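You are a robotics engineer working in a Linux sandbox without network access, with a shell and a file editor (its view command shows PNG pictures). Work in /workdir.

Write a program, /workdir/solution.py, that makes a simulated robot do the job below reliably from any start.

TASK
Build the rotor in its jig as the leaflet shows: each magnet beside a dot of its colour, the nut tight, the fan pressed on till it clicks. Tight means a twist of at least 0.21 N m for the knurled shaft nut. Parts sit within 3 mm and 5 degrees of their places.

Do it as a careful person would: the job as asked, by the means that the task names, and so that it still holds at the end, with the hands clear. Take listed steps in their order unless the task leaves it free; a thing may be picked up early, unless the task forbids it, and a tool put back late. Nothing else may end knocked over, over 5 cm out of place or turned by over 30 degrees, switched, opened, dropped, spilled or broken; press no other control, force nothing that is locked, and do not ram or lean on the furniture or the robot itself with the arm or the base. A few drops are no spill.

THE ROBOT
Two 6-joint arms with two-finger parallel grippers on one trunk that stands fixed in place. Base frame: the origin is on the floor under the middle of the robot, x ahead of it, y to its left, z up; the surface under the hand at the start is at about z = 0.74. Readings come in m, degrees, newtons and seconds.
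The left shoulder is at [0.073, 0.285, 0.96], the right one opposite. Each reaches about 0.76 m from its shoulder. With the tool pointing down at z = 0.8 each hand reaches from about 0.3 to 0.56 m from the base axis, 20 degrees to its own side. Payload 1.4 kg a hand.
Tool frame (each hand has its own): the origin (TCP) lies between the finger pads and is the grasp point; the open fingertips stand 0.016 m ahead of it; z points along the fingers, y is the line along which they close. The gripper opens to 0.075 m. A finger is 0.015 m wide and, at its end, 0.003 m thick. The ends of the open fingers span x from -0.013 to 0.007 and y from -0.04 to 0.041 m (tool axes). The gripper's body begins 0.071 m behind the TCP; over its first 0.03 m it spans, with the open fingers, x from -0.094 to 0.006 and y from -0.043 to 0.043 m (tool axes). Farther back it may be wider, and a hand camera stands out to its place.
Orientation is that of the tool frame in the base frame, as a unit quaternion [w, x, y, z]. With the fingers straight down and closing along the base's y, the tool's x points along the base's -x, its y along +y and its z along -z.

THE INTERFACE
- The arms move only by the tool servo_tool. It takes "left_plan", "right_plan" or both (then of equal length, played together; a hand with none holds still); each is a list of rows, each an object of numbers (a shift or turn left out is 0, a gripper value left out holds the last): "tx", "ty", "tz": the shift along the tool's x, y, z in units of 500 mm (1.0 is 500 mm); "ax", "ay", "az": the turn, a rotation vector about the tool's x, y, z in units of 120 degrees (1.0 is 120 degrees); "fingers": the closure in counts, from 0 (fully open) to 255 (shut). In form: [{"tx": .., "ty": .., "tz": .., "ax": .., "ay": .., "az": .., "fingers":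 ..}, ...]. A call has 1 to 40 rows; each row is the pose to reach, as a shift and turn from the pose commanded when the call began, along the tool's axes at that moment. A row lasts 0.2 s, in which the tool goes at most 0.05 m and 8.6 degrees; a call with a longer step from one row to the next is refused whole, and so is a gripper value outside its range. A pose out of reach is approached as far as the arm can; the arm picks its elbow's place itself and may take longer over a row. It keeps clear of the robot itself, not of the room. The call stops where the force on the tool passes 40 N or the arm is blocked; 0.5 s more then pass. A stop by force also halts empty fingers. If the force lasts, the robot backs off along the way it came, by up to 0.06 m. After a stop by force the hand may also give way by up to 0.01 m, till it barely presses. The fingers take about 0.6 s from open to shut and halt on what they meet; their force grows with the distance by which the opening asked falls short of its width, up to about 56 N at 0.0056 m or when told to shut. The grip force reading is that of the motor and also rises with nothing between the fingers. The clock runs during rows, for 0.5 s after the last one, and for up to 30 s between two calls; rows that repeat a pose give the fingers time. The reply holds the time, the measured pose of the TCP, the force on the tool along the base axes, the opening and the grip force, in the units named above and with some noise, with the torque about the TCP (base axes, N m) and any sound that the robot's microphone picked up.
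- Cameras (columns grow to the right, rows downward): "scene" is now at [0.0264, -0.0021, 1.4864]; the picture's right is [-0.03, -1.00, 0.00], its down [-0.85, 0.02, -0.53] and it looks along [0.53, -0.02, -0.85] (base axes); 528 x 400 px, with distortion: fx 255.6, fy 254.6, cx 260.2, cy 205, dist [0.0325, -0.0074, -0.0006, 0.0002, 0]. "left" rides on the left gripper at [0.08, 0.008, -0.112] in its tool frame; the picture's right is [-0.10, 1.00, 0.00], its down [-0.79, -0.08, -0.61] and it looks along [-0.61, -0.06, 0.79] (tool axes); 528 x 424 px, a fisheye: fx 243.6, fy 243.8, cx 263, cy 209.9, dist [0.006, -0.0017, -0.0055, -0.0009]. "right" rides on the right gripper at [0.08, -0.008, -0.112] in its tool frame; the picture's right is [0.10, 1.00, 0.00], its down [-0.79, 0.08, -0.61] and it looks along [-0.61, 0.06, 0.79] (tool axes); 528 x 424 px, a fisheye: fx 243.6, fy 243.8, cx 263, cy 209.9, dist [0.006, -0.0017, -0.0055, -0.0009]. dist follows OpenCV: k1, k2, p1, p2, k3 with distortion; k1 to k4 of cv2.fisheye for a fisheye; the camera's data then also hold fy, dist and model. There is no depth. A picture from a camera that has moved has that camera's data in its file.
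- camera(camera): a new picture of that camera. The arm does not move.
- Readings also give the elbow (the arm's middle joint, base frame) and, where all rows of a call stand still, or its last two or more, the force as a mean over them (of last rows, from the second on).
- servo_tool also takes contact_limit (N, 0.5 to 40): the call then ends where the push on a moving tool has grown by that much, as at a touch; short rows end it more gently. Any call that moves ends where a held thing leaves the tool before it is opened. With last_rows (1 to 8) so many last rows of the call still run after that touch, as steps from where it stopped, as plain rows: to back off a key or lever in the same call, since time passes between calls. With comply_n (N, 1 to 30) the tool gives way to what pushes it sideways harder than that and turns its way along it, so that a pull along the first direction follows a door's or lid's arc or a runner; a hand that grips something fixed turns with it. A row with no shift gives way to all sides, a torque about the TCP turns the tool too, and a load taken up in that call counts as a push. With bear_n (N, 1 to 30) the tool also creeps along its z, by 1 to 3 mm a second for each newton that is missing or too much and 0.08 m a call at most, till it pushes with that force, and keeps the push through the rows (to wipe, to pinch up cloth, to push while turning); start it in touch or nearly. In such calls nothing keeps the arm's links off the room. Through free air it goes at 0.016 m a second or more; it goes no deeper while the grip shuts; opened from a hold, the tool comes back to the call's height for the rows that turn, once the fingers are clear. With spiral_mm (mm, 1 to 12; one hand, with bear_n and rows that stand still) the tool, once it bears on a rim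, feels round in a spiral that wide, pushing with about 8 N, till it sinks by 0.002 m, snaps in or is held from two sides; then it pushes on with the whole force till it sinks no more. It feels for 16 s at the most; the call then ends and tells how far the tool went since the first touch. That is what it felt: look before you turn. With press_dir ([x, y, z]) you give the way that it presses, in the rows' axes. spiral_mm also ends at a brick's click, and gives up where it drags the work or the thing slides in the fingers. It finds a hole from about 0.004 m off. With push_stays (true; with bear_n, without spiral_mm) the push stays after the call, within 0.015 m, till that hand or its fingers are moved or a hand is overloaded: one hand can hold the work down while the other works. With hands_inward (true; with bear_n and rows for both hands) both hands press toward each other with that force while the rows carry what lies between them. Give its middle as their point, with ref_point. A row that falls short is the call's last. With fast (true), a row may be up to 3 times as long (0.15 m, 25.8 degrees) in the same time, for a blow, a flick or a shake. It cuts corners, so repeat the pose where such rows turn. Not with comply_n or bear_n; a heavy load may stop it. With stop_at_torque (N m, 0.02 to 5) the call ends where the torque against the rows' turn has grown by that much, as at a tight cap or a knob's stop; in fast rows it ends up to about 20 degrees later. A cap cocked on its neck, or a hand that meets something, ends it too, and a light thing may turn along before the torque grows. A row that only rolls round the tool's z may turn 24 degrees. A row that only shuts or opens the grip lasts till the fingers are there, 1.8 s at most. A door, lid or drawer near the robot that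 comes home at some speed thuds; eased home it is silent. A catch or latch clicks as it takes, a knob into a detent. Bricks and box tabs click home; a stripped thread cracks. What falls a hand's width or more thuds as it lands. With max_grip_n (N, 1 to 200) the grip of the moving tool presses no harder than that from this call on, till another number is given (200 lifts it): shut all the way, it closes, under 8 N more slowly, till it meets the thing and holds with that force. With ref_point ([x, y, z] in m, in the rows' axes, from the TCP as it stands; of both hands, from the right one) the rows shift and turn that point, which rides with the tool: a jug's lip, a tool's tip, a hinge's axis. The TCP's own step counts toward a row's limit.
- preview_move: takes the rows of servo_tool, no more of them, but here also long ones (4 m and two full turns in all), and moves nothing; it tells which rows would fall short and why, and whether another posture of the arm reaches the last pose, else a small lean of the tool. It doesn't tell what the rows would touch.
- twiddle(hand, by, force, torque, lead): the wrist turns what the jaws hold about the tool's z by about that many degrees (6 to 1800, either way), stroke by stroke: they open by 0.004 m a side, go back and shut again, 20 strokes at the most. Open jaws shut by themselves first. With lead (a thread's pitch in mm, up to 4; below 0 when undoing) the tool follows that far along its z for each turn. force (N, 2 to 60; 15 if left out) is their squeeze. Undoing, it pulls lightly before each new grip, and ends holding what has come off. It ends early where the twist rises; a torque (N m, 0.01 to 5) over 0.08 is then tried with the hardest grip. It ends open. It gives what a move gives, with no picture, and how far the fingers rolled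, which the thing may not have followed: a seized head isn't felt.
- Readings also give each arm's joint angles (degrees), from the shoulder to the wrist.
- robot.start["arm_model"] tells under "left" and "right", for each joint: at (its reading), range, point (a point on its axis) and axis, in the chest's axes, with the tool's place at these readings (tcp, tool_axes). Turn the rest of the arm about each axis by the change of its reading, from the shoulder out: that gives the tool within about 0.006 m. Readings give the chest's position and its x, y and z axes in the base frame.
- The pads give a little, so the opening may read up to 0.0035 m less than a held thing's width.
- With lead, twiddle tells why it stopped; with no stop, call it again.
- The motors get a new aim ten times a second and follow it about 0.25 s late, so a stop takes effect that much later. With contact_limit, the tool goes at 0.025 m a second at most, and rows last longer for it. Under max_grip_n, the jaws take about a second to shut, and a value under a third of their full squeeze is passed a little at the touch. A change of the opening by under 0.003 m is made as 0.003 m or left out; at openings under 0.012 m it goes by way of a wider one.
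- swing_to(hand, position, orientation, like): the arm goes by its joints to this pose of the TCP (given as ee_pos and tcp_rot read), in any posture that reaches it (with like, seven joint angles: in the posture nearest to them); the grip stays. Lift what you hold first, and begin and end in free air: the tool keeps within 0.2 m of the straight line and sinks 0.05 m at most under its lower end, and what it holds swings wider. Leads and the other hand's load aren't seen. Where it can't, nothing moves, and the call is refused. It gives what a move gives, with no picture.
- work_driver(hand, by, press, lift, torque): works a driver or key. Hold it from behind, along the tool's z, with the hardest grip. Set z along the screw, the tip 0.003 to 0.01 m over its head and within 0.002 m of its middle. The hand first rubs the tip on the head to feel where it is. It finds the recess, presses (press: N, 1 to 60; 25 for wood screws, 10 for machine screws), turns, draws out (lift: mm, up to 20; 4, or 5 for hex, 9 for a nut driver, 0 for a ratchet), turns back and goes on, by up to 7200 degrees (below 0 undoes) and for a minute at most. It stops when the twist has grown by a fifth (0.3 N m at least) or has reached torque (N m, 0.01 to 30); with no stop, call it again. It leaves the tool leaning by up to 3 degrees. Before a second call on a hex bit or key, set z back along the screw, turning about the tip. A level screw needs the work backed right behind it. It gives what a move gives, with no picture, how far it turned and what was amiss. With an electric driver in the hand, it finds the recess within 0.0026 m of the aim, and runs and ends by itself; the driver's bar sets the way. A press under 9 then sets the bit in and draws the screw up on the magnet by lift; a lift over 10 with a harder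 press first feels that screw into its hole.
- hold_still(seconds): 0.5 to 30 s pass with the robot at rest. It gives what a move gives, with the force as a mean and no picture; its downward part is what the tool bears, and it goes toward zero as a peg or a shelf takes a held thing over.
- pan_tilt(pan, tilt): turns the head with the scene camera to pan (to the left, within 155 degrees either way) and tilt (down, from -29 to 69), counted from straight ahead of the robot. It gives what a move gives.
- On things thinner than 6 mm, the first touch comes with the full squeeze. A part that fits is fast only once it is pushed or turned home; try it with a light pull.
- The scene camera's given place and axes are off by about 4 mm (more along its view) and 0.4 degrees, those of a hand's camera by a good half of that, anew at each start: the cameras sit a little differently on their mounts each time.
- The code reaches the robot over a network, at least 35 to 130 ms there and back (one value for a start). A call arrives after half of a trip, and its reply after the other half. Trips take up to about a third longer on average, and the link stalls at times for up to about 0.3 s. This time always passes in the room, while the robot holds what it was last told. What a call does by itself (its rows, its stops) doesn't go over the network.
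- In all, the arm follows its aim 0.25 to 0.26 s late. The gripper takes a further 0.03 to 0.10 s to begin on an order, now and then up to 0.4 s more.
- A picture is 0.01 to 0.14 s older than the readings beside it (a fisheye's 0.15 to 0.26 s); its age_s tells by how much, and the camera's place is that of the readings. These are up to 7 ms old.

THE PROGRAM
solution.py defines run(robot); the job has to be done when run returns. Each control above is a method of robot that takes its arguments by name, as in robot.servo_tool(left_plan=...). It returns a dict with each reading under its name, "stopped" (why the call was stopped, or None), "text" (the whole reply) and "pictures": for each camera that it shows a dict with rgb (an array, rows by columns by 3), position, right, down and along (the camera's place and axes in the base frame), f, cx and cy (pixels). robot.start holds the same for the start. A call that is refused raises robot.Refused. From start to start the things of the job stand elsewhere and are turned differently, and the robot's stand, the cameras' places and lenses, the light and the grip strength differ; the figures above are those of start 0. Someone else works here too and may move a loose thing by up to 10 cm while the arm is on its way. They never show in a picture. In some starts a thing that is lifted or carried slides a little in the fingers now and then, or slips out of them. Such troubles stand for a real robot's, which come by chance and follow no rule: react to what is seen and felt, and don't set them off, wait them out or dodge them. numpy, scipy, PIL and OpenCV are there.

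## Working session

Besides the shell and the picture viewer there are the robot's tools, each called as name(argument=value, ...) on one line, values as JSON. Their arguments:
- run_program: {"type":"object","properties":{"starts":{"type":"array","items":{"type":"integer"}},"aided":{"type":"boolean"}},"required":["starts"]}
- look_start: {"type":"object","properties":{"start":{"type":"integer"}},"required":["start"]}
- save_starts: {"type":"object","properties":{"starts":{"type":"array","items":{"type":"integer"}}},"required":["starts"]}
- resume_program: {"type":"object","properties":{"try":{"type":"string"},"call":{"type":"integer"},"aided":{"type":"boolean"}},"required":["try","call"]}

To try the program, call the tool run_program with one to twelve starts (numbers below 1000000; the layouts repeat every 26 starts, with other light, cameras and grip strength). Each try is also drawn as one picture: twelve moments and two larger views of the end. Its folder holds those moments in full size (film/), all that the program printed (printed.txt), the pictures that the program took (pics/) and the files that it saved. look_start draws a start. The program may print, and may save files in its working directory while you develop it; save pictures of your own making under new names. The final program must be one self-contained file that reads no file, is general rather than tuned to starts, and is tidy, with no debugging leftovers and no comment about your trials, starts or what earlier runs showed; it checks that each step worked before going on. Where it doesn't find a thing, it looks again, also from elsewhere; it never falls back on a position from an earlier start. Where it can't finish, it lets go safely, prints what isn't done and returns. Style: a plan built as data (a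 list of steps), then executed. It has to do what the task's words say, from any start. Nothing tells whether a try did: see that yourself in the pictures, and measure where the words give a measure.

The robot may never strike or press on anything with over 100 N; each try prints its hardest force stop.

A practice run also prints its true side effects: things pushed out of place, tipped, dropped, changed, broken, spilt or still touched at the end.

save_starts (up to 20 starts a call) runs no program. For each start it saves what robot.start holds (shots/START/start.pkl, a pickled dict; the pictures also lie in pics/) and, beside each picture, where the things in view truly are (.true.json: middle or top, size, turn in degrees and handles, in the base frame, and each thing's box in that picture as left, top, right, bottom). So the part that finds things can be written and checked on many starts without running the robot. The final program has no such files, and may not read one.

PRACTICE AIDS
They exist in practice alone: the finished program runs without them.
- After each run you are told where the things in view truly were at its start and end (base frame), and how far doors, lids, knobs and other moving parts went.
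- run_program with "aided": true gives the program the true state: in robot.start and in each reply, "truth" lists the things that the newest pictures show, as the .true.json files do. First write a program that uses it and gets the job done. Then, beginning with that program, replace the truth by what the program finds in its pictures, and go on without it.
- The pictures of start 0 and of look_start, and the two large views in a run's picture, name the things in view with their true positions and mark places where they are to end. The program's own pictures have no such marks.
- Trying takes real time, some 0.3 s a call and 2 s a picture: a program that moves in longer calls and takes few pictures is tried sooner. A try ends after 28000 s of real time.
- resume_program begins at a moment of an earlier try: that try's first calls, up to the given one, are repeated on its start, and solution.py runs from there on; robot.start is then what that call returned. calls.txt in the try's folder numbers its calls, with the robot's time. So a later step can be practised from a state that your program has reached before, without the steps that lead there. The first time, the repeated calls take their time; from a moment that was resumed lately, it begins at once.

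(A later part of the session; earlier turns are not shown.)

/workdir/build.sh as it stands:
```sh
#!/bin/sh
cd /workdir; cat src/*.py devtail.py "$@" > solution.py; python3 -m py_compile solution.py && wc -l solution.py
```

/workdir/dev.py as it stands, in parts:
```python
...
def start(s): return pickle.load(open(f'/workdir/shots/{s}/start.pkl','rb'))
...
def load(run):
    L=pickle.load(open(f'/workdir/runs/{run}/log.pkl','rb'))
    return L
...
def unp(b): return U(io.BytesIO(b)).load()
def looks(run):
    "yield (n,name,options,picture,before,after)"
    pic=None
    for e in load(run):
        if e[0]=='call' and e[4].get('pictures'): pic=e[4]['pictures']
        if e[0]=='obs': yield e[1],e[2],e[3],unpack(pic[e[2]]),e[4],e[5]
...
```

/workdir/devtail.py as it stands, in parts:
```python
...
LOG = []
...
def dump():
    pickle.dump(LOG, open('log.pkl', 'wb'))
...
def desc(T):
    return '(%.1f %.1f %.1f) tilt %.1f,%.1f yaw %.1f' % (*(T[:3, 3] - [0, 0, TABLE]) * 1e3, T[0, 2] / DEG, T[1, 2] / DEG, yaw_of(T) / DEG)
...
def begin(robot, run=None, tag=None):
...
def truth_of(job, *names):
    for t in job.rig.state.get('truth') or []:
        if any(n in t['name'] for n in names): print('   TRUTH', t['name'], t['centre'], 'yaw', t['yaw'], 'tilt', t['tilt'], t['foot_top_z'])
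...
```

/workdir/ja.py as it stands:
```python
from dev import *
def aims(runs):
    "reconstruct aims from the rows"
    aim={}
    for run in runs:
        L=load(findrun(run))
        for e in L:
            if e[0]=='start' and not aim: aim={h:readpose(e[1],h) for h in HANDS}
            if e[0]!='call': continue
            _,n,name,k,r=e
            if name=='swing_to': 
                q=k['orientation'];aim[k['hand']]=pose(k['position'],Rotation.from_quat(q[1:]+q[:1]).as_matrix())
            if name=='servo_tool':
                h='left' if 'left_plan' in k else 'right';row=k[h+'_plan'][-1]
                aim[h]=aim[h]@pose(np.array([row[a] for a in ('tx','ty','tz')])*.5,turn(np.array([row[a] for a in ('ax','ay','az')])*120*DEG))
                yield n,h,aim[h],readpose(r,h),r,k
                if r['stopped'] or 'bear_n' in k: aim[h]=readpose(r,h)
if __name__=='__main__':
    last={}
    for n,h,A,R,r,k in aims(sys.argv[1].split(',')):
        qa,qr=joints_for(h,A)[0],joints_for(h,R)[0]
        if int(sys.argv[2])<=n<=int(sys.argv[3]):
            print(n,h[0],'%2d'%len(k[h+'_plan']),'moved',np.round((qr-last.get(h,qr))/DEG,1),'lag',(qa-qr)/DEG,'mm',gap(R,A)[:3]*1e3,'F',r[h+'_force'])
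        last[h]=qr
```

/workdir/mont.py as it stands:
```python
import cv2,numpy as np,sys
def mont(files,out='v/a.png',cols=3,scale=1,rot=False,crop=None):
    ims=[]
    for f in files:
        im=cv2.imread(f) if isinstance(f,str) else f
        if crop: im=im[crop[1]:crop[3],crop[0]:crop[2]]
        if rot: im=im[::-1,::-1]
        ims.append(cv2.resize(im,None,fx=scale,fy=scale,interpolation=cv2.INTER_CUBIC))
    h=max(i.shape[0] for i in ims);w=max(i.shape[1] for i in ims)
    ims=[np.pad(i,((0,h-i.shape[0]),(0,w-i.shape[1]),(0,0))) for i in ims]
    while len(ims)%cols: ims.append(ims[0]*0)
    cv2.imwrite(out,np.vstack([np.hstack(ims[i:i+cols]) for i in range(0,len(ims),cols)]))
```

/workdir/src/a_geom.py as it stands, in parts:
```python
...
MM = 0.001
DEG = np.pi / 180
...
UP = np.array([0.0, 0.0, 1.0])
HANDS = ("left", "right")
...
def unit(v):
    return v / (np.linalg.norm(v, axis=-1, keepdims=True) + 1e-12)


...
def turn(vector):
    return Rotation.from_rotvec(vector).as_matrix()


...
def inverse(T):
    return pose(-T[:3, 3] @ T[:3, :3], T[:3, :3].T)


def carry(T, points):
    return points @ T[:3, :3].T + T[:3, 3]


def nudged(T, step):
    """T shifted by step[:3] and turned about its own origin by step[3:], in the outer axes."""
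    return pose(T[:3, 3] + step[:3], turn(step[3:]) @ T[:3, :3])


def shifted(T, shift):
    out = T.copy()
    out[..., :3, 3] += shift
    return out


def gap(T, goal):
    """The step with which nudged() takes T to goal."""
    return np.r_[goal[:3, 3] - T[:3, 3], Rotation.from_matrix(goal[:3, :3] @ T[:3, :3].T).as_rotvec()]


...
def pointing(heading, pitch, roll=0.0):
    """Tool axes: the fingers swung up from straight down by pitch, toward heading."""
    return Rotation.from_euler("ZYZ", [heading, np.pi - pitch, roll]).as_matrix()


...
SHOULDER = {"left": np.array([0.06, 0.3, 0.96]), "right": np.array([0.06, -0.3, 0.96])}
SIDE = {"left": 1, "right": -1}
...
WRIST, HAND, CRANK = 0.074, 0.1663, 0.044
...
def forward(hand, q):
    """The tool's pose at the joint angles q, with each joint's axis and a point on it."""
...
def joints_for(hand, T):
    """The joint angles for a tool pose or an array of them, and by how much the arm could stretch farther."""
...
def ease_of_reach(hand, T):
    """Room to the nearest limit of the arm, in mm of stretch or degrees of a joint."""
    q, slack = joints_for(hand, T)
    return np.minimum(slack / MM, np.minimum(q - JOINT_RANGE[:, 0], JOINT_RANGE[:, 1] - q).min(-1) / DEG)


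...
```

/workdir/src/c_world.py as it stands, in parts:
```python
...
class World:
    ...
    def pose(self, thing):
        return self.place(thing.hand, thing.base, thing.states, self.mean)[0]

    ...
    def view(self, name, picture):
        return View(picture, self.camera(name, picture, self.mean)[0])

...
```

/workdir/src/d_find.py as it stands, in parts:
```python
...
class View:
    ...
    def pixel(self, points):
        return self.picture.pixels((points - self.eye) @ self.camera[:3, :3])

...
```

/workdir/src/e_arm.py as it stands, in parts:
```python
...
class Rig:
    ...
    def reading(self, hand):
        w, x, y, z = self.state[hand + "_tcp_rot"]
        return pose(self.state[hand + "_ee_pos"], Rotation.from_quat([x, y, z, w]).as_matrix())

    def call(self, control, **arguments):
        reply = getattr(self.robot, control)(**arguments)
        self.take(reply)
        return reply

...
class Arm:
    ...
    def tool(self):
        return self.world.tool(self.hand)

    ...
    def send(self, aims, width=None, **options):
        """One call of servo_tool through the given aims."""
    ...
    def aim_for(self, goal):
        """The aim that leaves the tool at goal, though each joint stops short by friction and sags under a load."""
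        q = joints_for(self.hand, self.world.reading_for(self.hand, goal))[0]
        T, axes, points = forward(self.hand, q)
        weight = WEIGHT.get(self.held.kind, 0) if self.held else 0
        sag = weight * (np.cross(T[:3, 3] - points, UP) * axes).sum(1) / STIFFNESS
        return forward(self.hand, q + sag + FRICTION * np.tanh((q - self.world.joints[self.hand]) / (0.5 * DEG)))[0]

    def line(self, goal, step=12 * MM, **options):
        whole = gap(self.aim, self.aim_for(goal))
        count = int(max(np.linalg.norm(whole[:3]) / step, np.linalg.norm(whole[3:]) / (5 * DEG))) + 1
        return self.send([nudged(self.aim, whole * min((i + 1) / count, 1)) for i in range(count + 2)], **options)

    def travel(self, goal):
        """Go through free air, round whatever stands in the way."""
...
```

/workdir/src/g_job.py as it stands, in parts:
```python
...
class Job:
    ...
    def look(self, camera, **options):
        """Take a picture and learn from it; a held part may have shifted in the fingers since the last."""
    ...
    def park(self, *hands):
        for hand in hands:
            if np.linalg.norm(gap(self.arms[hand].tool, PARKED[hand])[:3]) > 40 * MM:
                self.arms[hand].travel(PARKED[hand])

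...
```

```bash
cd /workdir && cat > x4.py <<'E'
def run(robot):
    job=begin(robot);w=job.world;rng=np.random.default_rng(int(robot.start['left_ee_pos'][0]*1e4))
    try:
        for arm in job.arms.values(): arm.line(shifted(arm.tool, UP * max(0.97 - arm.tool[2, 3], 0)), 30 * MM)
        job.park(*HANDS)
        h=HANDS[rng.integers(2)];a=job.arms[h];s=SIDE[h];res=[]
        fw=lambda q:forward(h,q)[0];F=DEG*np.array([.08,.35,0,.7,.6,.6])
        def step(miss,use,rows,centre):
            q=w.joints[h];T,ax,pt=forward(h,q);J=np.cross(ax,T[:3,3]-pt).T
            d=np.zeros(6);d[use]=np.linalg.lstsq(J[:,use],miss,rcond=None)[0]
            d[np.linalg.norm(J*d,axis=0)<.15*MM]=0
            qa=joints_for(h,a.aim)[0];r=qa-q
            kick=.8*(F*np.sign(d)-np.clip(r,-F,F))*(d!=0)
            if centre: kick[2]=-r[2]
            a.send([fw(qa+kick+d*min(1,(i+1)/rows)) for i in range(rows+2)])
            R=job.rig.reading(h);res.append((kind,it,J@d,R[:3,3]-T[:3,3],d,w.joints[h]-q,r,joints_for(h,a.aim)[0]-w.joints[h],q,miss))
        for x,p in ((.55,38),(.48,32)):
          T0=pose([x,0,.88],pointing(rng.uniform(-50,10)*DEG*s,p*DEG));T0[2,3]=.93
          a.travel(T0)
          for i in range(8):
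            G=nudged(T0,np.r_[rng.uniform(-3,3,3)*MM,rng.uniform(-.7,.7,3)*DEG]);a.line(G);kind='settle%d'%(i%2)
            for it in range(4): step(G[:3,3]-job.rig.reading(h)[:3,3],[0,1,3],2,i%2 and it==0)
            kind='down%d'%(i%2);it=0;step(-UP*4*MM,[1],4,False)
        LOG.append(('res',res))
    except Exception: traceback.print_exc()
    dump()
E
./build.sh x4.py; cat > t10.py <<'E'
from dev import *
R=[]
for run in sorted(glob.glob(f'runs/{sys.argv[1]}_*')):
    for e in load(os.path.basename(run)):
        if e[0]=='res': R+=e[1]
def rz(v,q): return turn(-UP*q[0])@v*1e3
for kind in sorted({r[0] for r in R}):
    for it in range(6):
        S=[r for r in R if r[0]==kind and r[1]==it]
        if not S: continue
        rms=lambda x:np.sqrt(np.mean(np.square(x),0))
        print(kind,it,len(S),'before',rms([rz(r[9],r[8]) for r in S]),'err',rms([rz(r[3]-r[2],r[8]) for r in S]),'med',np.median(np.abs([rz(r[3]-r[2],r[8]) for r in S]),0),'joint err',rms([(r[5]-r[4])/DEG for r in S]))
E
```

```text
1256 solution.py
```

run_program(starts=[0,1])

```text
start 0: the program ran to its end; ended at 153 s after 106 calls; force stops 0; side effects: none; picture: runs/018_start0/film.png
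truly, at the start (base frame, m): collared shaft middle [0.423, 0.203, 0.797], turned -64.0 degrees; slotted core middle [0.344, 0.042, 0.756], turned -101.0 degrees; brass end ring middle [0.614, -0.154, 0.747], turned -115.0 degrees; red magnet middle [0.402, -0.17, 0.761], turned -71.0 degrees; blue magnet middle [0.417, -0.215, 0.761], turned -71.0 degrees; red magnet middle [0.432, -0.259, 0.761], turned -71.0 degrees; blue magnet middle [0.447, -0.155, 0.761], turned -71.0 degrees; red magnet middle [0.462, -0.199, 0.761], turned -71.0 degrees; blue magnet middle [0.477, -0.244, 0.761], turned -71.0 degrees; knurled shaft nut middle [0.589, -0.225, 0.746], turned 67.0 degrees; cooling fan middle [0.665, -0.308, 0.747], turned -167.0 degrees; magnet holder middle [0.439, -0.207, 0.747], turned -71.0 degrees; shaft holder middle [0.605, 0.04, 0.754], turned -90.0 degrees
truly, at the end (base frame, m): collared shaft middle [0.423, 0.203, 0.797], turned -64.0 degrees; slotted core middle [0.344, 0.042, 0.756], turned -101.0 degrees; brass end ring middle [0.614, -0.154, 0.747], turned -115.0 degrees; red magnet middle [0.402, -0.17, 0.761], turned -71.0 degrees; blue magnet middle [0.417, -0.215, 0.761], turned -71.0 degrees; red magnet middle [0.432, -0.259, 0.761], turned -71.0 degrees; blue magnet middle [0.447, -0.155, 0.761], turned -71.0 degrees; red magnet middle [0.462, -0.199, 0.761], turned -71.0 degrees; blue magnet middle [0.477, -0.244, 0.761], turned -71.0 degrees; knurled shaft nut middle [0.589, -0.225, 0.746], turned 67.0 degrees; cooling fan middle [0.665, -0.308, 0.747], turned -167.0 degrees; shaft holder middle [0.605, 0.04, 0.754], turned -90.0 degrees; magnet holder middle [0.439, -0.207, 0.747], turned -71.0 degrees; leaflet middle [0.815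, 0.017, 0.873], turned -106.0 degrees

start 1: the program ran to its end; ended at 155 s after 106 calls; force stops 0; side effects: none; picture: runs/018_start1/film.png
truly, at the start (base frame, m): collared shaft middle [0.442, 0.198, 0.797], turned -151.0 degrees; slotted core middle [0.498, 0.067, 0.756], turned -99.0 degrees; brass end ring middle [0.65, -0.15, 0.747], turned 98.0 degrees; red magnet middle [0.45, -0.26, 0.761], turned -112.0 degrees; blue magnet middle [0.432, -0.304, 0.761], turned -112.0 degrees; red magnet middle [0.414, -0.347, 0.761], turned -112.0 degrees; blue magnet middle [0.494, -0.278, 0.761], turned -112.0 degrees; red magnet middle [0.477, -0.322, 0.761], turned -112.0 degrees; blue magnet middle [0.459, -0.365, 0.761], turned -112.0 degrees; knurled shaft nut middle [0.588, -0.253, 0.746], turned 127.0 degrees; cooling fan middle [0.784, -0.278, 0.747], turned 12.0 degrees; magnet holder middle [0.454, -0.313, 0.747], turned -112.0 degrees; shaft holder middle [0.605, 0.04, 0.754], turned -90.0 degrees
truly, at the end (base frame, m): collared shaft middle [0.442, 0.198, 0.797], turned -151.0 degrees; slotted core middle [0.498, 0.067, 0.756], turned -99.0 degrees; brass end ring middle [0.65, -0.15, 0.747], turned 98.0 degrees; red magnet middle [0.45, -0.26, 0.761], turned -112.0 degrees; blue magnet middle [0.432, -0.304, 0.761], turned -112.0 degrees; red magnet middle [0.414, -0.347, 0.761], turned -112.0 degrees; blue magnet middle [0.494, -0.278, 0.761], turned -112.0 degrees; red magnet middle [0.477, -0.322, 0.761], turned -112.0 degrees; blue magnet middle [0.459, -0.365, 0.761], turned -112.0 degrees; knurled shaft nut middle [0.588, -0.253, 0.746], turned 127.0 degrees; cooling fan middle [0.784, -0.278, 0.747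], turned 12.0 degrees; shaft holder middle [0.605, 0.04, 0.754], turned -90.0 degrees; leaflet middle [0.813, 0.009, 0.873], turned -89.0 degrees; magnet holder middle [0.454, -0.313, 0.747], turned -112.0 degrees
```

```bash
cd /workdir && python3 t10.py 018; python3 - <<'E'
from dev import *
R=[e[1] for e in load('018_start1') if e[0]=='res'][0]
for r in R[40:65]: print(r[0],r[1],'d',r[4][:4]/DEG,'moved',r[5][:4]/DEG,'lag',r[7][:4]/DEG,turn(-UP*r[8][0])@(r[3]-r[2])*1e3)
E
```

```text
down0 0 16 before [0. 0. 4.] err [1.81 0.49 2.56] med [1.11 0.32 1.01] joint err [0.07 0.25 0.69 0.58 0.14 0.09]
down1 0 16 before [0. 0. 4.] err [2.12 0.51 2.17] med [1.02 0.43 1.15] joint err [0.06 0.27 0.79 0.42 0.07 0.09]
settle0 0 16 before [1.47 0.37 1.77] err [1.71 0.7  2.33] med [0.85 0.39 1.  ] joint err [0.07 0.22 0.75 0.42 0.1  0.17]
settle0 1 16 before [1.73 0.7  2.33] err [1.98 0.49 3.18] med [0.92 0.4  2.07] joint err [0.05 0.2  0.61 0.34 0.09 0.09]
settle0 2 16 before [1.98 0.48 3.18] err [1.46 0.69 2.01] med [1.09 0.49 1.72] joint err [0.07 0.19 0.55 0.29 0.07 0.06]
settle0 3 16 before [1.47 0.71 2.01] err [1.28 0.81 1.88] med [1.04 0.53 1.24] joint err [0.08 0.29 0.63 0.37 0.08 0.11]
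settle1 0 16 before [0.94 0.44 1.06] err [0.9  0.37 3.  ] med [0.51 0.27 0.88] joint err [0.04 0.25 0.49 0.35 0.12 0.12]
settle1 1 16 before [0.9  0.37 2.99] err [1.7  0.47 2.44] med [1.09 0.34 1.68] joint err [0.08 0.14 0.5  0.26 0.14 0.12]
settle1 2 16 before [1.7  0.47 2.44] err [1.25 0.7  1.96] med [1.2  0.58 0.68] joint err [0.09 0.26 0.55 0.39 0.11 0.07]
settle1 3 16 before [1.25 0.69 1.96] err [1.83 0.42 2.82] med [0.96 0.19 1.82] joint err [0.04 0.22 0.82 0.29 0.09 0.09]
settle0 0 d [-0.05  0.    0.   -0.54] moved [-0.09  0.23 -0.5  -0.06] lag [-0.03  0.16  0.17 -0.96] [-0.04 -0.38  0.22]
settle0 1 d [0.04 0.03 0.   0.  ] moved [ 0.07  0.09  0.22 -0.49] lag [ 0.03  0.25 -0.04 -0.47] [ 1.02  0.15 -1.13]
settle0 2 d [ 0.   -0.17  0.    0.26] moved [ 0.05 -0.21  0.03  0.43] lag [-0.02 -0.19 -0.07  0.3 ] [-0.79  0.27 -0.06]
settle0 3 d [-0.05  0.02  0.   -0.2 ] moved [-0.03  0.24  0.01 -0.24] lag [-0.09  0.03 -0.08 -0.46] [ 0.03  0.18 -1.86]
down0 0 d [0.   0.46 0.   0.  ] moved [-0.12  0.3   0.53 -0.61] lag [ 0.03  0.44 -0.61  0.15] [ 0.48 -0.95 -0.81]
settle1 0 d [-0.05  0.02  0.    0.06] moved [-0.12  0.06  0.04  0.35] lag [-0.    0.24 -0.04  0.26] [-1.31 -0.65 -0.92]
settle1 1 d [ 0.07 -0.06  0.   -0.33] moved [ 0.12 -0.07 -0.32 -0.06] lag [ 0.01 -0.22  0.28 -0.77] [0.24 0.45 1.58]
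settle1 2 d [-0.05  0.18  0.    0.04] moved [-0.23  0.19  0.48 -0.12] lag [ 0.12  0.23 -0.19  0.51] [-1.24 -1.23 -2.52]
settle1 3 d [ 0.14 -0.25  0.   -0.29] moved [ 0.16 -0.28  0.02 -0.4 ] lag [ 0.09 -0.2  -0.21 -0.34] [ 0.46 -0.14  0.28]
down1 0 d [0.   0.46 0.   0.  ] moved [-0.02  0.29  0.24 -0.23] lag [ 0.1   0.41 -0.46 -0.11] [-0.04  0.03  0.39]
settle0 0 d [ 0.   -0.24  0.   -0.46] moved [ 0.03 -0.04 -0.77  0.03] lag [-0.1  -0.07 -0.33 -0.34] [1.   0.6  2.06]
settle0 1 d [-0.07  0.2   0.    0.23] moved [-0.02  0.15 -0.26  0.12] lag [-0.15  0.32 -0.07  0.6 ] [1.38 0.77 2.16]
settle0 2 d [-0.09  0.2   0.    0.33] moved [-0.1   0.2   0.3   0.29] lag [-0.13  0.34 -0.36  0.72] [-1.06 -0.03 -1.64]
settle0 3 d [ 0.   -0.15  0.   -0.24] moved [-0.03 -0.12 -0.2  -0.42] lag [-0.1  -0.25 -0.17 -0.22] [ 1.53 -0.35  1.06]
down0 0 d [0.   0.46 0.   0.  ] moved [-0.14  0.22  0.02 -0.16] lag [ 0.04  0.47 -0.19 -0.06] [ 0.71 -0.9   2.19]
settle1 0 d [0.  0.1 0.  0. ] moved [ 0.01  0.02  0.91 -0.94] lag [ 0.03  0.3  -0.91  0.2 ] [ 0.12 -0.72 -3.43]
settle1 1 d [ 0.08 -0.41  0.    0.11] moved [ 0.04 -0.21 -1.03  0.55] lag [ 0.11 -0.42  0.11  0.16] [ 2.44 -0.12  3.61]
settle1 2 d [0.   0.33 0.   0.57] moved [ 0.04 -0.03  0.69  0.19] lag [ 0.07  0.49 -0.58  0.97] [-1.17  0.19 -0.39]
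settle1 3 d [ 0.    0.    0.   -0.29] moved [-0.02  0.32 -0.44 -0.21] lag [ 0.09  0.17 -0.13 -0.23] [ 1.37 -0.28 -0.38]
down1 0 d [0.   0.46 0.   0.  ] moved [-0.05  0.39  0.3  -0.34] lag [ 0.14  0.38 -0.43  0.11] [ 0.16 -0.34 -0.62]
settle0 0 d [-0.07 -0.08  0.   -0.33] moved [-0.1  -0.1  -0.48  0.14] lag [-0.05 -0.23  0.18 -0.9 ] [-0.01 -0.15  2.31]
settle0 1 d [ 0.02  0.27  0.   -0.04] moved [ 0.    0.2   0.28 -0.5 ] lag [ 0.07  0.31 -0.1  -0.45] [ 0.75  0.34 -0.29]
settle0 2 d [-0.04 -0.06  0.    0.2 ] moved [-0.12  0.03 -0.34  0.26] lag [ 0.03 -0.31  0.24  0.41] [ 1.13 -0.9   1.01]
settle0 3 d [0.1  0.08 0.   0.26] moved [0.23 0.13 0.12 0.38] lag [-0.06  0.17  0.13  0.52] [-1.07  1.3  -1.19]
down0 0 d [0.   0.46 0.   0.  ] moved [-0.    0.42  0.36  0.34] lag [-0.06  0.35 -0.23  0.18] [-2.83 -0.33 -2.12]
```

```bash
cd /workdir && cat > t11.py <<'E'
from ja import *
for run in ('018_start0','018_start1','015_start0','015_start1','015_start2','015_start3'):
    X=[];Y=[];C=[]
    for n,h,A,R,r,k in aims([run]):
        if n<11: continue
        qa=joints_for(h,A)[0];q=joints_for(h,R)[0];T,ax,pt=forward(h,q)
        tau=np.cross(ax,T[:3,3]-pt)@np.array(r[h+'_force'])+ax@np.array(r[h+'_torque'])
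        X.append(qa-q);Y.append(-tau);C.append(q)
    X=np.array(X);Y=np.array(Y)
    print(run,'corr',np.array([np.corrcoef(X[:,j],Y[:,j])[0,1] for j in range(6)]),'slope',np.array([np.polyfit(X[:,j],Y[:,j],1)[0] for j in range(6)]),'sd tau',Y.std(0),'sd lag',X.std(0)/DEG)
    E=Y/np.array([80,80,80,10,10,10])-X
    print('   target err sd',E.std(0)/DEG,'corr23,34',np.corrcoef(E[:,1],E[:,2])[0,1].round(2),np.corrcoef(E[:,3],E[:,2])[0,1].round(2),'autocorr',np.corrcoef(E[1:,2],E[:-1,2])[0,1].round(2),'q3',np.mean(C,0)[2]/DEG)
E
python3 t11.py
```

```text
018_start0 corr [ 0.1   0.17 -0.17 -0.14  0.05  0.28] slope [ 30.15  16.78 -16.41 -10.15   0.88   3.67] sd tau [0.31 0.58 0.85 0.73 0.1  0.09] sd lag [0.06 0.35 0.51 0.57 0.35 0.42]
   target err sd [0.23 0.49 0.86 4.33 0.64 0.58] corr23,34 0.42 0.72 autocorr 0.1 q3 52.902010483520854
018_start1 corr [ 0.12 -0.06  0.08 -0.26  0.04  0.19] slope [ 31.53  -5.35   8.07 -18.14   0.57   2.81] sd tau [0.35 0.57 0.85 0.72 0.11 0.09] sd lag [0.07 0.35 0.46 0.59 0.4  0.34]
   target err sd [0.25 0.55 0.73 4.34 0.75 0.55] corr23,34 0.4 0.7 autocorr 0.03 q3 54.53467799352093
015_start0 corr [ 0.04 -0.32 -0.03 -0.36 -0.15  0.32] slope [ 14.01 -38.17  -1.97 -37.92  -3.24   7.07] sd tau [0.35 0.61 0.88 0.84 0.11 0.11] sd lag [0.06 0.29 0.68 0.45 0.28 0.29]
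   target err sd [0.26 0.6  0.94 4.97 0.71 0.63] corr23,34 0.25 0.68 autocorr -0.25 q3 39.003215023245374
015_start1 corr [ 0.05 -0.   -0.47 -0.29 -0.02  0.34] slope [ 14.04  -0.63 -43.2  -35.49  -0.51   7.77] sd tau [0.31 0.6  0.98 0.93 0.1  0.11] sd lag [0.06 0.27 0.61 0.44 0.26 0.29]
   target err sd [0.22 0.51 1.13 5.48 0.66 0.62] corr23,34 0.47 0.86 autocorr 0.02 q3 42.78908849905633
015_start2 corr [-0.05 -0.18 -0.17 -0.49  0.13 -0.13] slope [-15.47 -18.27 -26.44 -52.88   2.84  -2.38] sd tau [0.34 0.52 0.96 0.85 0.12 0.09] sd lag [0.06 0.3  0.36 0.45 0.31 0.27]
   target err sd [0.25 0.52 0.83 5.12 0.69 0.6 ] corr23,34 0.64 0.86 autocorr -0.24 q3 48.89120843639704
015_start3 corr [ 0.04 -0.03 -0.13 -0.07  0.17  0.08] slope [  7.23  -4.17 -18.15  -6.68   2.3    0.46] sd tau [0.26 0.56 0.9  0.73 0.08 0.03] sd lag [0.07 0.25 0.38 0.46 0.34 0.31]
   target err sd [0.2  0.48 0.79 4.22 0.52 0.35] corr23,34 0.64 0.82 autocorr 0.01 q3 56.94102346611592
```

```bash
cd /workdir && cat > t11.py <<'E'
from ja import *
from plot import *
D=[]
for run in ('018_start0','018_start1'):
    la=None
    for n,h,A,R,r,k in aims([run]):
        qa=joints_for(h,A)[0]/DEG;q=joints_for(h,R)[0]/DEG
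        if n>=12 and np.abs(qa-la).max()<3: D.append(np.r_[qa-la,la-lq,qa-q,q])
        la,lq=qa,q
D=np.array(D);print(len(D))
for j in range(6):
    X=np.c_[D[:,:12],np.ones(len(D))];y=D[:,12+j];c=np.linalg.lstsq(X,y,rcond=None)[0];print(j+1,'sd',y.std().round(2),'res',(y-X@c).std().round(2),c)
print(np.corrcoef(D[:,12:18].T))
print(np.histogram(D[:,14],np.arange(-1.6,1.7,.2))[0])
for lo,hi in((35,45),(45,60),(60,90)):
    m=(D[:,20]>lo)&(D[:,20]<hi);print(lo,hi,m.sum(),D[m,14].std())
E
python3 t11.py
```

```text
176
1 sd 0.07 res 0.05 [ 0.14  0.   -0.01 -0.01  0.01 -0.    0.5   0.01 -0.01 -0.02  0.03  0.01  0.  ]
2 sd 0.33 res 0.21 [-0.07  0.42  0.13  0.03  0.06 -0.   -0.27  0.41  0.04  0.   -0.08  0.05  0.04]
3 sd 0.48 res 0.46 [ 0.14 -0.13 -0.05 -0.07 -0.09  0.05  0.18 -0.22  0.02 -0.06  0.11 -0.07 -0.19]
4 sd 0.55 res 0.32 [-0.36  0.1   0.19  0.49  0.2  -0.05 -0.51  0.06  0.01  0.4  -0.07  0.01  0.03]
5 sd 0.36 res 0.11 [ 0.01 -0.01 -0.02  0.01  0.53 -0.05  0.26 -0.04 -0.04 -0.01  0.84 -0.04 -0.  ]
6 sd 0.38 res 0.12 [-0.01  0.02 -0.01  0.   -0.01  0.41  0.55 -0.03 -0.02  0.   -0.09  0.83 -0.01]
[[ 1.   -0.13  0.16 -0.22  0.56  0.21]
 [-0.13  1.   -0.69  0.61 -0.17  0.03]
 [ 0.16 -0.69  1.   -0.58  0.16 -0.05]
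 [-0.22  0.61 -0.58  1.   -0.18 -0.01]
 [ 0.56 -0.17  0.16 -0.18  1.   -0.  ]
 [ 0.21  0.03 -0.05 -0.01 -0.    1.  ]]
[ 3  0  4  7 15 25 29 35 25 16  9  4  1  1  1  0]
35 45 68 0.6161364401670258
45 60 15 0.41620341771745506
60 90 93 0.31956635336238504
```

```bash
cd /workdir && cat > t11.py <<'E'
from ja import *
D=[]
for run in ('018_start0','018_start1','015_start0','015_start1','015_start2','015_start3'):
    la=None
    for n,h,A,R,r,k in aims([run]):
        qa=joints_for(h,A)[0];q=joints_for(h,R)[0]
        if n>=12 and np.abs(qa-la).max()<8*DEG:
            W=lambda T:T[:3,3]-HAND*T[:3,2]-CRANK*T[:3,0]
            rad=np.linalg.norm((W(A)-SHOULDER[h])[:2])
            et=(q[0]-qa[0])*rad*1e3;er=(joints_for(h,A)[1]-joints_for(h,R)[1])*1e3
            row=k[h+'_plan'][-1];st=np.array([row[a] for a in ('tx','ty','tz')])*500
            D.append(np.r_[et,er,qa[0],A[:3,3]*1e3,st,np.array([row[a] for a in ('ax','ay','az')])*120,len(k[h+'_plan']),int(run[2]),qa/DEG])
        la=qa
D=np.array(D);print(len(D),D[:,:2].std(0),D[:,:2].mean(0))
ex=D[:,1]*np.cos(D[:,2])-D[:,0]*np.sin(D[:,2]);ey=D[:,1]*np.sin(D[:,2])+D[:,0]*np.cos(D[:,2])
def per(e,x,lo,hi):
    P=1/np.linspace(1/hi,1/lo,60000);e=e-e.mean();best=(0,0)
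    for c in np.array_split(P,30):
        a=np.abs(np.exp(2j*np.pi*x[None]/c[:,None])@e)/np.sqrt(len(e))/e.std();best=max(best,(a.max(),c[a.argmax()]))
    return np.round(best,3)
print('x',per(ex,D[:,3],.5,8),'y',per(ey,D[:,4],.5,8))
for j in range(3): print('row',j,per(D[:,0],D[:,6+j],.3,8),per(D[:,1],D[:,6+j],.3,8))
print('q1',per(D[:,0],D[:,14],.05,2),'q3',per(D[:,1],D[:,16],.1,4))
size=np.linalg.norm(D[:,6:9],axis=1)
for lo,hi in((0,1),(1,2),(2,4),(4,7),(7,20)):
    m=(size>=lo)&(size<hi);print(lo,hi,m.sum(),D[m,:2].std(0))
print([np.corrcoef(D[1:,j],D[:-1,j])[0,1] for j in (0,1)])
E
python3 t11.py
```

```text
321 [0.58 0.67] [ 0.01 -0.17]
x [2.3  1.53] y [1.94 0.63]
row 0 [2.13 3.45] [2.14 0.78]
row 1 [2.04 0.88] [2.3  3.06]
row 2 [2.1  0.49] [2.26 1.12]
q1 [5.02 1.12] q3 [3.02 1.13]
0 1 4 [0.56 1.12]
1 2 8 [0.51 0.39]
2 4 58 [0.56 0.7 ]
4 7 144 [0.55 0.65]
7 20 107 [0.62 0.65]
[np.float64(0.27899172711751696), np.float64(0.11159732517332692)]
```

```bash
cd /workdir && cat >> t11.py <<'E'
G=np.cumsum(np.r_[0,np.abs(np.diff(D[:,14:20],axis=0)).max(1)>9]);print(np.bincount(G))
def per2(e,x,lo,hi):
    P=1/np.linspace(1/hi,1/lo,3000);a=0
    for g in set(G):
        m=G==g
        if m.sum()>10:
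            ee=e[m]-e[m].mean();a=a+np.abs(np.exp(2j*np.pi*x[m][None]/P[:,None])@ee)**2/m.sum()/ee.var()
    return a.max().round(1),P[a.argmax()].round(3),a.mean().round(1)
print('q1',per2(D[:,0],D[:,14],.05,3),'q3',per2(D[:,1],D[:,16],.1,6))
for j in range(3): print('xyz',j,per2(D[:,0],D[:,3+j],.5,20),per2(D[:,1],D[:,3+j],.5,20))
for g in set(G):
    m=G==g
    if m.sum()>10: print(g,D[m,:2].mean(0),D[m,:2].std(0),'corr with aim q1,q3',np.corrcoef(D[m,0],D[m,14])[0,1].round(2),np.corrcoef(D[m,1],D[m,16])[0,1].round(2),np.ptp(D[m,14]).round(2))
E
python3 t11.py | tail -14
```

```text
[np.float64(0.27899172711751696), np.float64(0.11159732517332692)]
[46 48 46 48 33 34 33 33]
q1 (np.float64(28.1), np.float64(1.273), np.float64(12.1)) q3 (np.float64(16.8), np.float64(0.239), np.float64(8.3))
xyz 0 (np.float64(18.1), np.float64(2.964), np.float64(8.2)) (np.float64(13.2), np.float64(1.37), np.float64(7.9))
xyz 1 (np.float64(17.4), np.float64(10.993), np.float64(8.3)) (np.float64(14.2), np.float64(7.811), np.float64(7.9))
xyz 2 (np.float64(17.0), np.float64(0.554), np.float64(8.7)) (np.float64(24.2), np.float64(14.123), np.float64(9.7))
0 [-0.03 -0.1 ] [0.51 0.65] corr with aim q1,q3 -0.48 0.03 0.9
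1 [ 0.14 -0.29] [0.46 0.64] corr with aim q1,q3 -0.57 0.11 0.7
2 [ 0.02 -0.54] [0.55 0.54] corr with aim q1,q3 -0.37 0.22 0.71
3 [-0.25 -0.18] [0.66 0.67] corr with aim q1,q3 -0.29 0.27 1.08
4 [-0.04 -0.09] [0.53 0.66] corr with aim q1,q3 -0.64 -0.1 1.01
5 [-0.05 -0.28] [0.55 0.68] corr with aim q1,q3 -0.1 -0.02 0.79
6 [ 0.25 -0.06] [0.52 0.48] corr with aim q1,q3 -0.36 0.21 0.89
7 [0.16 0.38] [0.67 0.63] corr with aim q1,q3 -0.23 0.13 1.15
```

```bash
cd /workdir && cat > x4.py <<'E'
def run(robot):
    job=begin(robot);w=job.world;rng=np.random.default_rng(1)
    try:
        h='right';a=job.arms[h];rig=job.rig
        def swing(T):
            x,y,z,ww=Rotation.from_matrix(T[:3,:3]).as_quat()
            r=rig.call('swing_to',hand=h,position=T[:3,3].tolist(),orientation=[ww,x,y,z],like=rig.state[h+'_joint angles']);a.aim=T;return r
        swing(rig.reading(h))
        def err():
            q=w.joints[h];qa=joints_for(h,a.aim)[0];return (q-qa)/DEG
        T0=a.aim
        for size in (.02,.1,.3,.8):
            E=[]
            for i in range(8):
                a.send([shifted(a.aim,size*MM*unit(rng.normal(size=3)))]);E.append(np.r_[err()[[0,2]],rig.reading(h)[:3,3]*1e3])
            print('servo',size,np.diff(E,axis=0).std(0))
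        for size in (.3,1,3,8):
            E=[];t=rig.state['time'];P=[]
            for i in range(8):
                G=shifted(T0,size*MM*unit(rng.normal(size=3)));swing(a.aim_for(w.tool(h)@inverse(rig.reading(h))@G));E.append(err());P.append(gap(G,rig.reading(h))[:3]*1e3)
            print('swing',size,np.std(E,0),np.sqrt(np.mean(np.square(P),0)),(rig.state['time']-t)/8)
        print(w.joints[h]/DEG)
    except Exception: traceback.print_exc()
    dump()
E
./build.sh x4.py; tail -3 runs/018_start1/calls.txt
```

```text
1254 solution.py
104 151.9 s servo_tool
105 153.3 s servo_tool
106 155.1 s servo_tool
```

resume_program(try="018_start1", call=12)

```text
start 1: the program ran to its end; ended at 73 s after 65 calls; force stops 0; side effects: none; picture: runs/019_start1/film.png
truly, at the start (base frame, m): collared shaft middle [0.442, 0.198, 0.797], turned -151.0 degrees; slotted core middle [0.498, 0.067, 0.756], turned -99.0 degrees; brass end ring middle [0.65, -0.15, 0.747], turned 98.0 degrees; red magnet middle [0.45, -0.26, 0.761], turned -112.0 degrees; blue magnet middle [0.432, -0.304, 0.761], turned -112.0 degrees; red magnet middle [0.414, -0.347, 0.761], turned -112.0 degrees; blue magnet middle [0.494, -0.278, 0.761], turned -112.0 degrees; red magnet middle [0.477, -0.322, 0.761], turned -112.0 degrees; blue magnet middle [0.459, -0.365, 0.761], turned -112.0 degrees; knurled shaft nut middle [0.588, -0.253, 0.746], turned 127.0 degrees; cooling fan middle [0.784, -0.278, 0.747], turned 12.0 degrees; magnet holder middle [0.454, -0.313, 0.747], turned -112.0 degrees; shaft holder middle [0.605, 0.04, 0.754], turned -90.0 degrees
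truly, at the end (base frame, m): collared shaft middle [0.442, 0.198, 0.797], turned -151.0 degrees; slotted core middle [0.498, 0.067, 0.756], turned -99.0 degrees; brass end ring middle [0.65, -0.15, 0.747], turned 98.0 degrees; red magnet middle [0.45, -0.26, 0.761], turned -112.0 degrees; blue magnet middle [0.432, -0.304, 0.761], turned -112.0 degrees; red magnet middle [0.414, -0.347, 0.761], turned -112.0 degrees; blue magnet middle [0.494, -0.278, 0.761], turned -112.0 degrees; red magnet middle [0.477, -0.322, 0.761], turned -112.0 degrees; blue magnet middle [0.459, -0.365, 0.761], turned -112.0 degrees; knurled shaft nut middle [0.588, -0.253, 0.746], turned 127.0 degrees; cooling fan middle [0.784, -0.278, 0.747], turned 12.0 degrees; shaft holder middle [0.605, 0.04, 0.754], turned -90.0 degrees; leaflet middle [0.813, 0.009, 0.873], turned -89.0 degrees; magnet holder middle [0.454, -0.313, 0.747], turned -112.0 degrees
servo 0.02 [0.   0.01 0.   0.   0.03]
servo 0.1 [0.02 0.02 0.   0.03 0.03]
servo 0.3 [0.09 0.1  0.36 0.17 0.17]
servo 0.8 [0.15 0.11 0.55 0.5  0.1 ]
swing 0.3 [0.07 0.08 0.09 0.19 0.04 0.07] [0.29 0.3  0.46] 0.7874999999999996
swing 1 [0.05 0.16 0.16 0.3  0.1  0.29] [0.38 0.5  0.67] 0.7875000000000005
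swing 3 [0.13 0.24 0.24 0.63 0.1  0.47] [0.54 1.23 0.82] 0.7999999999999998
swing 8 [0.16 0.3  0.27 0.84 0.34 0.72] [0.68 0.55 1.27] 0.8125
[-51.33  -2.95 104.97  67.44  88.85  -6.96]
```

```bash
cd /workdir && sed -i "s/h='right';a=/h='left';a=/; s/for size in (.02,.1,.3,.8):/for size in (.1,.25,.5,1):/; s/for i in range(8):/for i in range(10):/; s/E.append(err());P.append/E.append(err());print('   ',(w.joints[h]-q0)[:4]\/DEG,err()[:4]) if size==3 else 0;P.append/; s/G=shifted(T0,size/q0=w.joints[h];G=shifted(T0,size/" x4.py && ./build.sh x4.py
```

```text
1254 solution.py
```

resume_program(try="018_start1", call=12)

```text
start 1: the program ran to its end; ended at 86 s after 81 calls; force stops 0; side effects: none; picture: runs/020_start1/film.png
truly, at the start (base frame, m): collared shaft middle [0.442, 0.198, 0.797], turned -151.0 degrees; slotted core middle [0.498, 0.067, 0.756], turned -99.0 degrees; brass end ring middle [0.65, -0.15, 0.747], turned 98.0 degrees; red magnet middle [0.45, -0.26, 0.761], turned -112.0 degrees; blue magnet middle [0.432, -0.304, 0.761], turned -112.0 degrees; red magnet middle [0.414, -0.347, 0.761], turned -112.0 degrees; blue magnet middle [0.494, -0.278, 0.761], turned -112.0 degrees; red magnet middle [0.477, -0.322, 0.761], turned -112.0 degrees; blue magnet middle [0.459, -0.365, 0.761], turned -112.0 degrees; knurled shaft nut middle [0.588, -0.253, 0.746], turned 127.0 degrees; cooling fan middle [0.784, -0.278, 0.747], turned 12.0 degrees; magnet holder middle [0.454, -0.313, 0.747], turned -112.0 degrees; shaft holder middle [0.605, 0.04, 0.754], turned -90.0 degrees
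truly, at the end (base frame, m): collared shaft middle [0.442, 0.198, 0.797], turned -151.0 degrees; slotted core middle [0.498, 0.067, 0.756], turned -99.0 degrees; brass end ring middle [0.65, -0.15, 0.747], turned 98.0 degrees; red magnet middle [0.45, -0.26, 0.761], turned -112.0 degrees; blue magnet middle [0.432, -0.304, 0.761], turned -112.0 degrees; red magnet middle [0.414, -0.347, 0.761], turned -112.0 degrees; blue magnet middle [0.494, -0.278, 0.761], turned -112.0 degrees; red magnet middle [0.477, -0.322, 0.761], turned -112.0 degrees; blue magnet middle [0.459, -0.365, 0.761], turned -112.0 degrees; knurled shaft nut middle [0.588, -0.253, 0.746], turned 127.0 degrees; cooling fan middle [0.784, -0.278, 0.747], turned 12.0 degrees; shaft holder middle [0.605, 0.04, 0.754], turned -90.0 degrees; leaflet middle [0.813, 0.009, 0.873], turned -89.0 degrees; magnet holder middle [0.454, -0.313, 0.747], turned -112.0 degrees
servo 0.1 [0.01 0.07 0.03 0.03 0.05]
servo 0.25 [0.02 0.21 0.32 0.32 0.61]
servo 0.5 [0.06 0.32 0.6  0.56 0.98]
servo 1 [0.05 0.53 0.63 0.61 0.91]
swing 0.3 [0.03 0.16 0.46 0.5  0.1  0.06] [0.9  0.83 1.73] 0.9874999999999998
swing 1 [0.05 0.27 0.54 0.56 0.14 0.16] [1.   0.77 1.92] 0.9874999999999998
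    [ 0.19  1.05 -1.64  0.25] [ 0.05  0.25 -1.03  0.72]
    [ 0.08 -0.13 -0.02  0.01] [ 0.02  0.01  0.11 -0.53]
    [-0.28 -1.53  3.25 -1.31] [0.09 0.05 0.65 0.46]
    [-0.02  1.55 -4.04  2.27] [ 0.04 -0.31  0.12 -0.93]
    [-0.06  0.19  0.26  0.34] [ 0.11 -0.6   0.79  0.05]
    [ 0.15 -1.72  2.93 -1.77] [ 0.06  0.7  -0.67  1.2 ]
    [-0.12  0.82 -1.73  0.4 ] [ 0.04 -1.27  1.97 -2.11]
    [ 0.07  1.76 -2.86  1.97] [-0.04 -0.03 -0.4  -0.07]
    [-0.13 -1.97  4.21 -2.65] [-0.01  0.65 -0.51  1.  ]
    [ 0.24  1.58 -3.26  1.47] [ 0.06 -0.36  0.24 -0.99]
swing 3 [0.04 0.55 0.82 0.98 0.1  0.19] [1.01 0.92 0.98] 1.0250000000000004
swing 8 [0.07 0.49 0.58 1.1  0.37 0.39] [1.02 0.75 1.56] 1.0374999999999996
[-35.47  55.37  40.85  51.79  67.25 -31.54]
```

```bash
cd /workdir && cat > x6.py <<'E'
def run(robot):
    job=begin(robot,'017_start9','hover1');w=job.world
    try:
        r=job.arms['right'];l=job.arms['left'];m=r.held;co=job.part['core']
        r.line(shifted(r.tool,UP*12*MM))
        c=w.pose(m)[:3,3]+UP*.008
        print(desc(w.pose(m)),r.tool[:3,2])
        for hd,p,d in ((-30,25,.045),(-75,30,.045)):
            R=pointing(hd*DEG,p*DEG)
            T=pose(c-R@np.array([0.0,0,0.0])-R[:,2]*d*.3-np.array([np.cos(hd*DEG),np.sin(hd*DEG),0])*.055+UP*.02,R)
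            print(ease_of_reach('left',T))
            l.travel(T);job.look('left');print(desc(w.pose(m)));truth_of(job,' magnet')
    except Exception: traceback.print_exc()
    dump()
E
./build.sh x6.py
```

```text
1244 solution.py
```

resume_program(try="017_start9", call=244, aided=true)

```text
start 9: the program ran to its end; ended at 297 s after 7 calls; force stops 0; side effects: mr magnet1 is still touched; picture: runs/021_start9/film.png
truly, at the start (base frame, m): collared shaft middle [0.519, 0.345, 0.797], turned -77.0 degrees; slotted core middle [0.424, 0.107, 0.756], turned -126.0 degrees; brass end ring middle [0.643, 0.009, 0.747], turned -53.0 degrees; red magnet middle [0.394, -0.132, 0.761], turned -84.0 degrees; blue magnet middle [0.399, -0.179, 0.761], turned -84.0 degrees; red magnet middle [0.404, -0.225, 0.761], turned -84.0 degrees; blue magnet middle [0.442, -0.127, 0.761], turned -84.0 degrees; red magnet middle [0.447, -0.174, 0.761], turned -84.0 degrees; blue magnet middle [0.452, -0.22, 0.761], turned -84.0 degrees; knurled shaft nut middle [0.51, -0.173, 0.746], turned -123.0 degrees; cooling fan middle [0.57, -0.314, 0.747], turned 54.0 degrees; shaft holder middle [0.605, 0.14, 0.754], turned -90.0 degrees; magnet holder middle [0.423, -0.176, 0.747], turned -84.0 degrees
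truly, at the end (base frame, m): collared shaft middle [0.535, 0.0, 0.814], turned -90.0 degrees; slotted core middle [0.535, 0.0, 0.811], turned -90.0 degrees; brass end ring middle [0.643, 0.009, 0.747], turned -53.0 degrees; blue magnet middle [0.506, -0.034, 0.855], turned -29.0 degrees; red magnet middle [0.404, -0.225, 0.761], turned -84.0 degrees; blue magnet middle [0.442, -0.127, 0.761], turned -84.0 degrees; red magnet middle [0.447, -0.174, 0.761], turned -84.0 degrees; blue magnet middle [0.452, -0.22, 0.761], turned -84.0 degrees; knurled shaft nut middle [0.51, -0.173, 0.746], turned -123.0 degrees; shaft holder middle [0.605, 0.14, 0.754], turned -90.0 degrees; magnet holder middle [0.423, -0.176, 0.747], turned -84.0 degrees; leaflet middle [0.802, -0.08, 0.873], turned -91.0 degrees
(520.5 -24.6 100.4) tilt 0.8,0.6 yaw 59.8 [ 0.2   0.36 -0.91]
46.29216721989229
 #248 send l {} t 293.3 F [-0.9, 14.4, 1.7] M [-1.13, 0.02, 0.44] w 29.0 g 0.1 None ['left hand out of reach, approached as far as the arm can: row 10 (row 10: the arm would meet the other arm; short by 0.011 m and 1.0 degrees)']
 #249 look left 0.2s [ 2.17  6.03  0.4   0.6  -0.18  0.79] ho95 ji75 st98 co86 sh44 ri98 nu92 re100 bl12 re87 bl93 re85 bl75 held blue [-0. -0.  0. -0.  0.  0.]
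(509.5 -52.9 96.7) tilt 3.6,5.6 yaw 58.0
   TRUTH red magnet [0.515, 0.0, 0.811] yaw -90.0 tilt 0 [0.795, 0.827]
   TRUTH blue magnet [0.514, -0.05, 0.854] yaw -32.0 tilt 12 [0.838, 0.87]
   TRUTH blue magnet [0.442, -0.127, 0.761] yaw -84.0 tilt 0 [0.745, 0.777]
39.559923266162755
 #251 look left 0.2s [ 1.68  2.42 -0.11  0.14 -0.14  0.54] ho100 ji71 st96 co79 sh37 ri96 nu92 re0 bl91 re72 bl85 re92 bl90 held blue [-0.55 -1.21  1.31  0.39 -0.15  0.07]
(501.9 -40.5 99.3) tilt 4.2,3.2 yaw 60.9
   TRUTH red magnet [0.515, 0.0, 0.811] yaw -90.0 tilt 0 [0.795, 0.827]
   TRUTH blue magnet [0.506, -0.034, 0.855] yaw -29.0 tilt 11 [0.838, 0.871]
   TRUTH red magnet [0.404, -0.225, 0.761] yaw -84.0 tilt 0 [0.745, 0.777]
   TRUTH blue magnet [0.442, -0.127, 0.761] yaw -84.0 tilt 0 [0.745, 0.777]
   TRUTH red magnet [0.447, -0.174, 0.761] yaw -84.0 tilt 0 [0.745, 0.777]
   TRUTH blue magnet [0.452, -0.22, 0.761] yaw -84.0 tilt 0 [0.745, 0.777]
```

```bash
cd /workdir && python3 - <<'E'
from dev import *
ims=[]
for n,name,k,pic,b,a in looks('021_start9'):
    w=unp(a);m=[t for t in w.things if t.hand][0];v=w.view(name,pic);u=v.pixel(carry(w.pose(m),np.array([0,0,.012])))
    im=(255*(pic.rgb/255)**.75).astype(np.uint8)[...,::-1]
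    ims.append(cv2.resize(cv2.getRectSubPix(im,(70,70),tuple(map(int,u))),None,fx=7,fy=7,interpolation=cv2.INTER_CUBIC)[::-1,::-1])
    ims.append(im[::-1,::-1])
mont(ims,cols=2)
E
```

```text
(no output)
```

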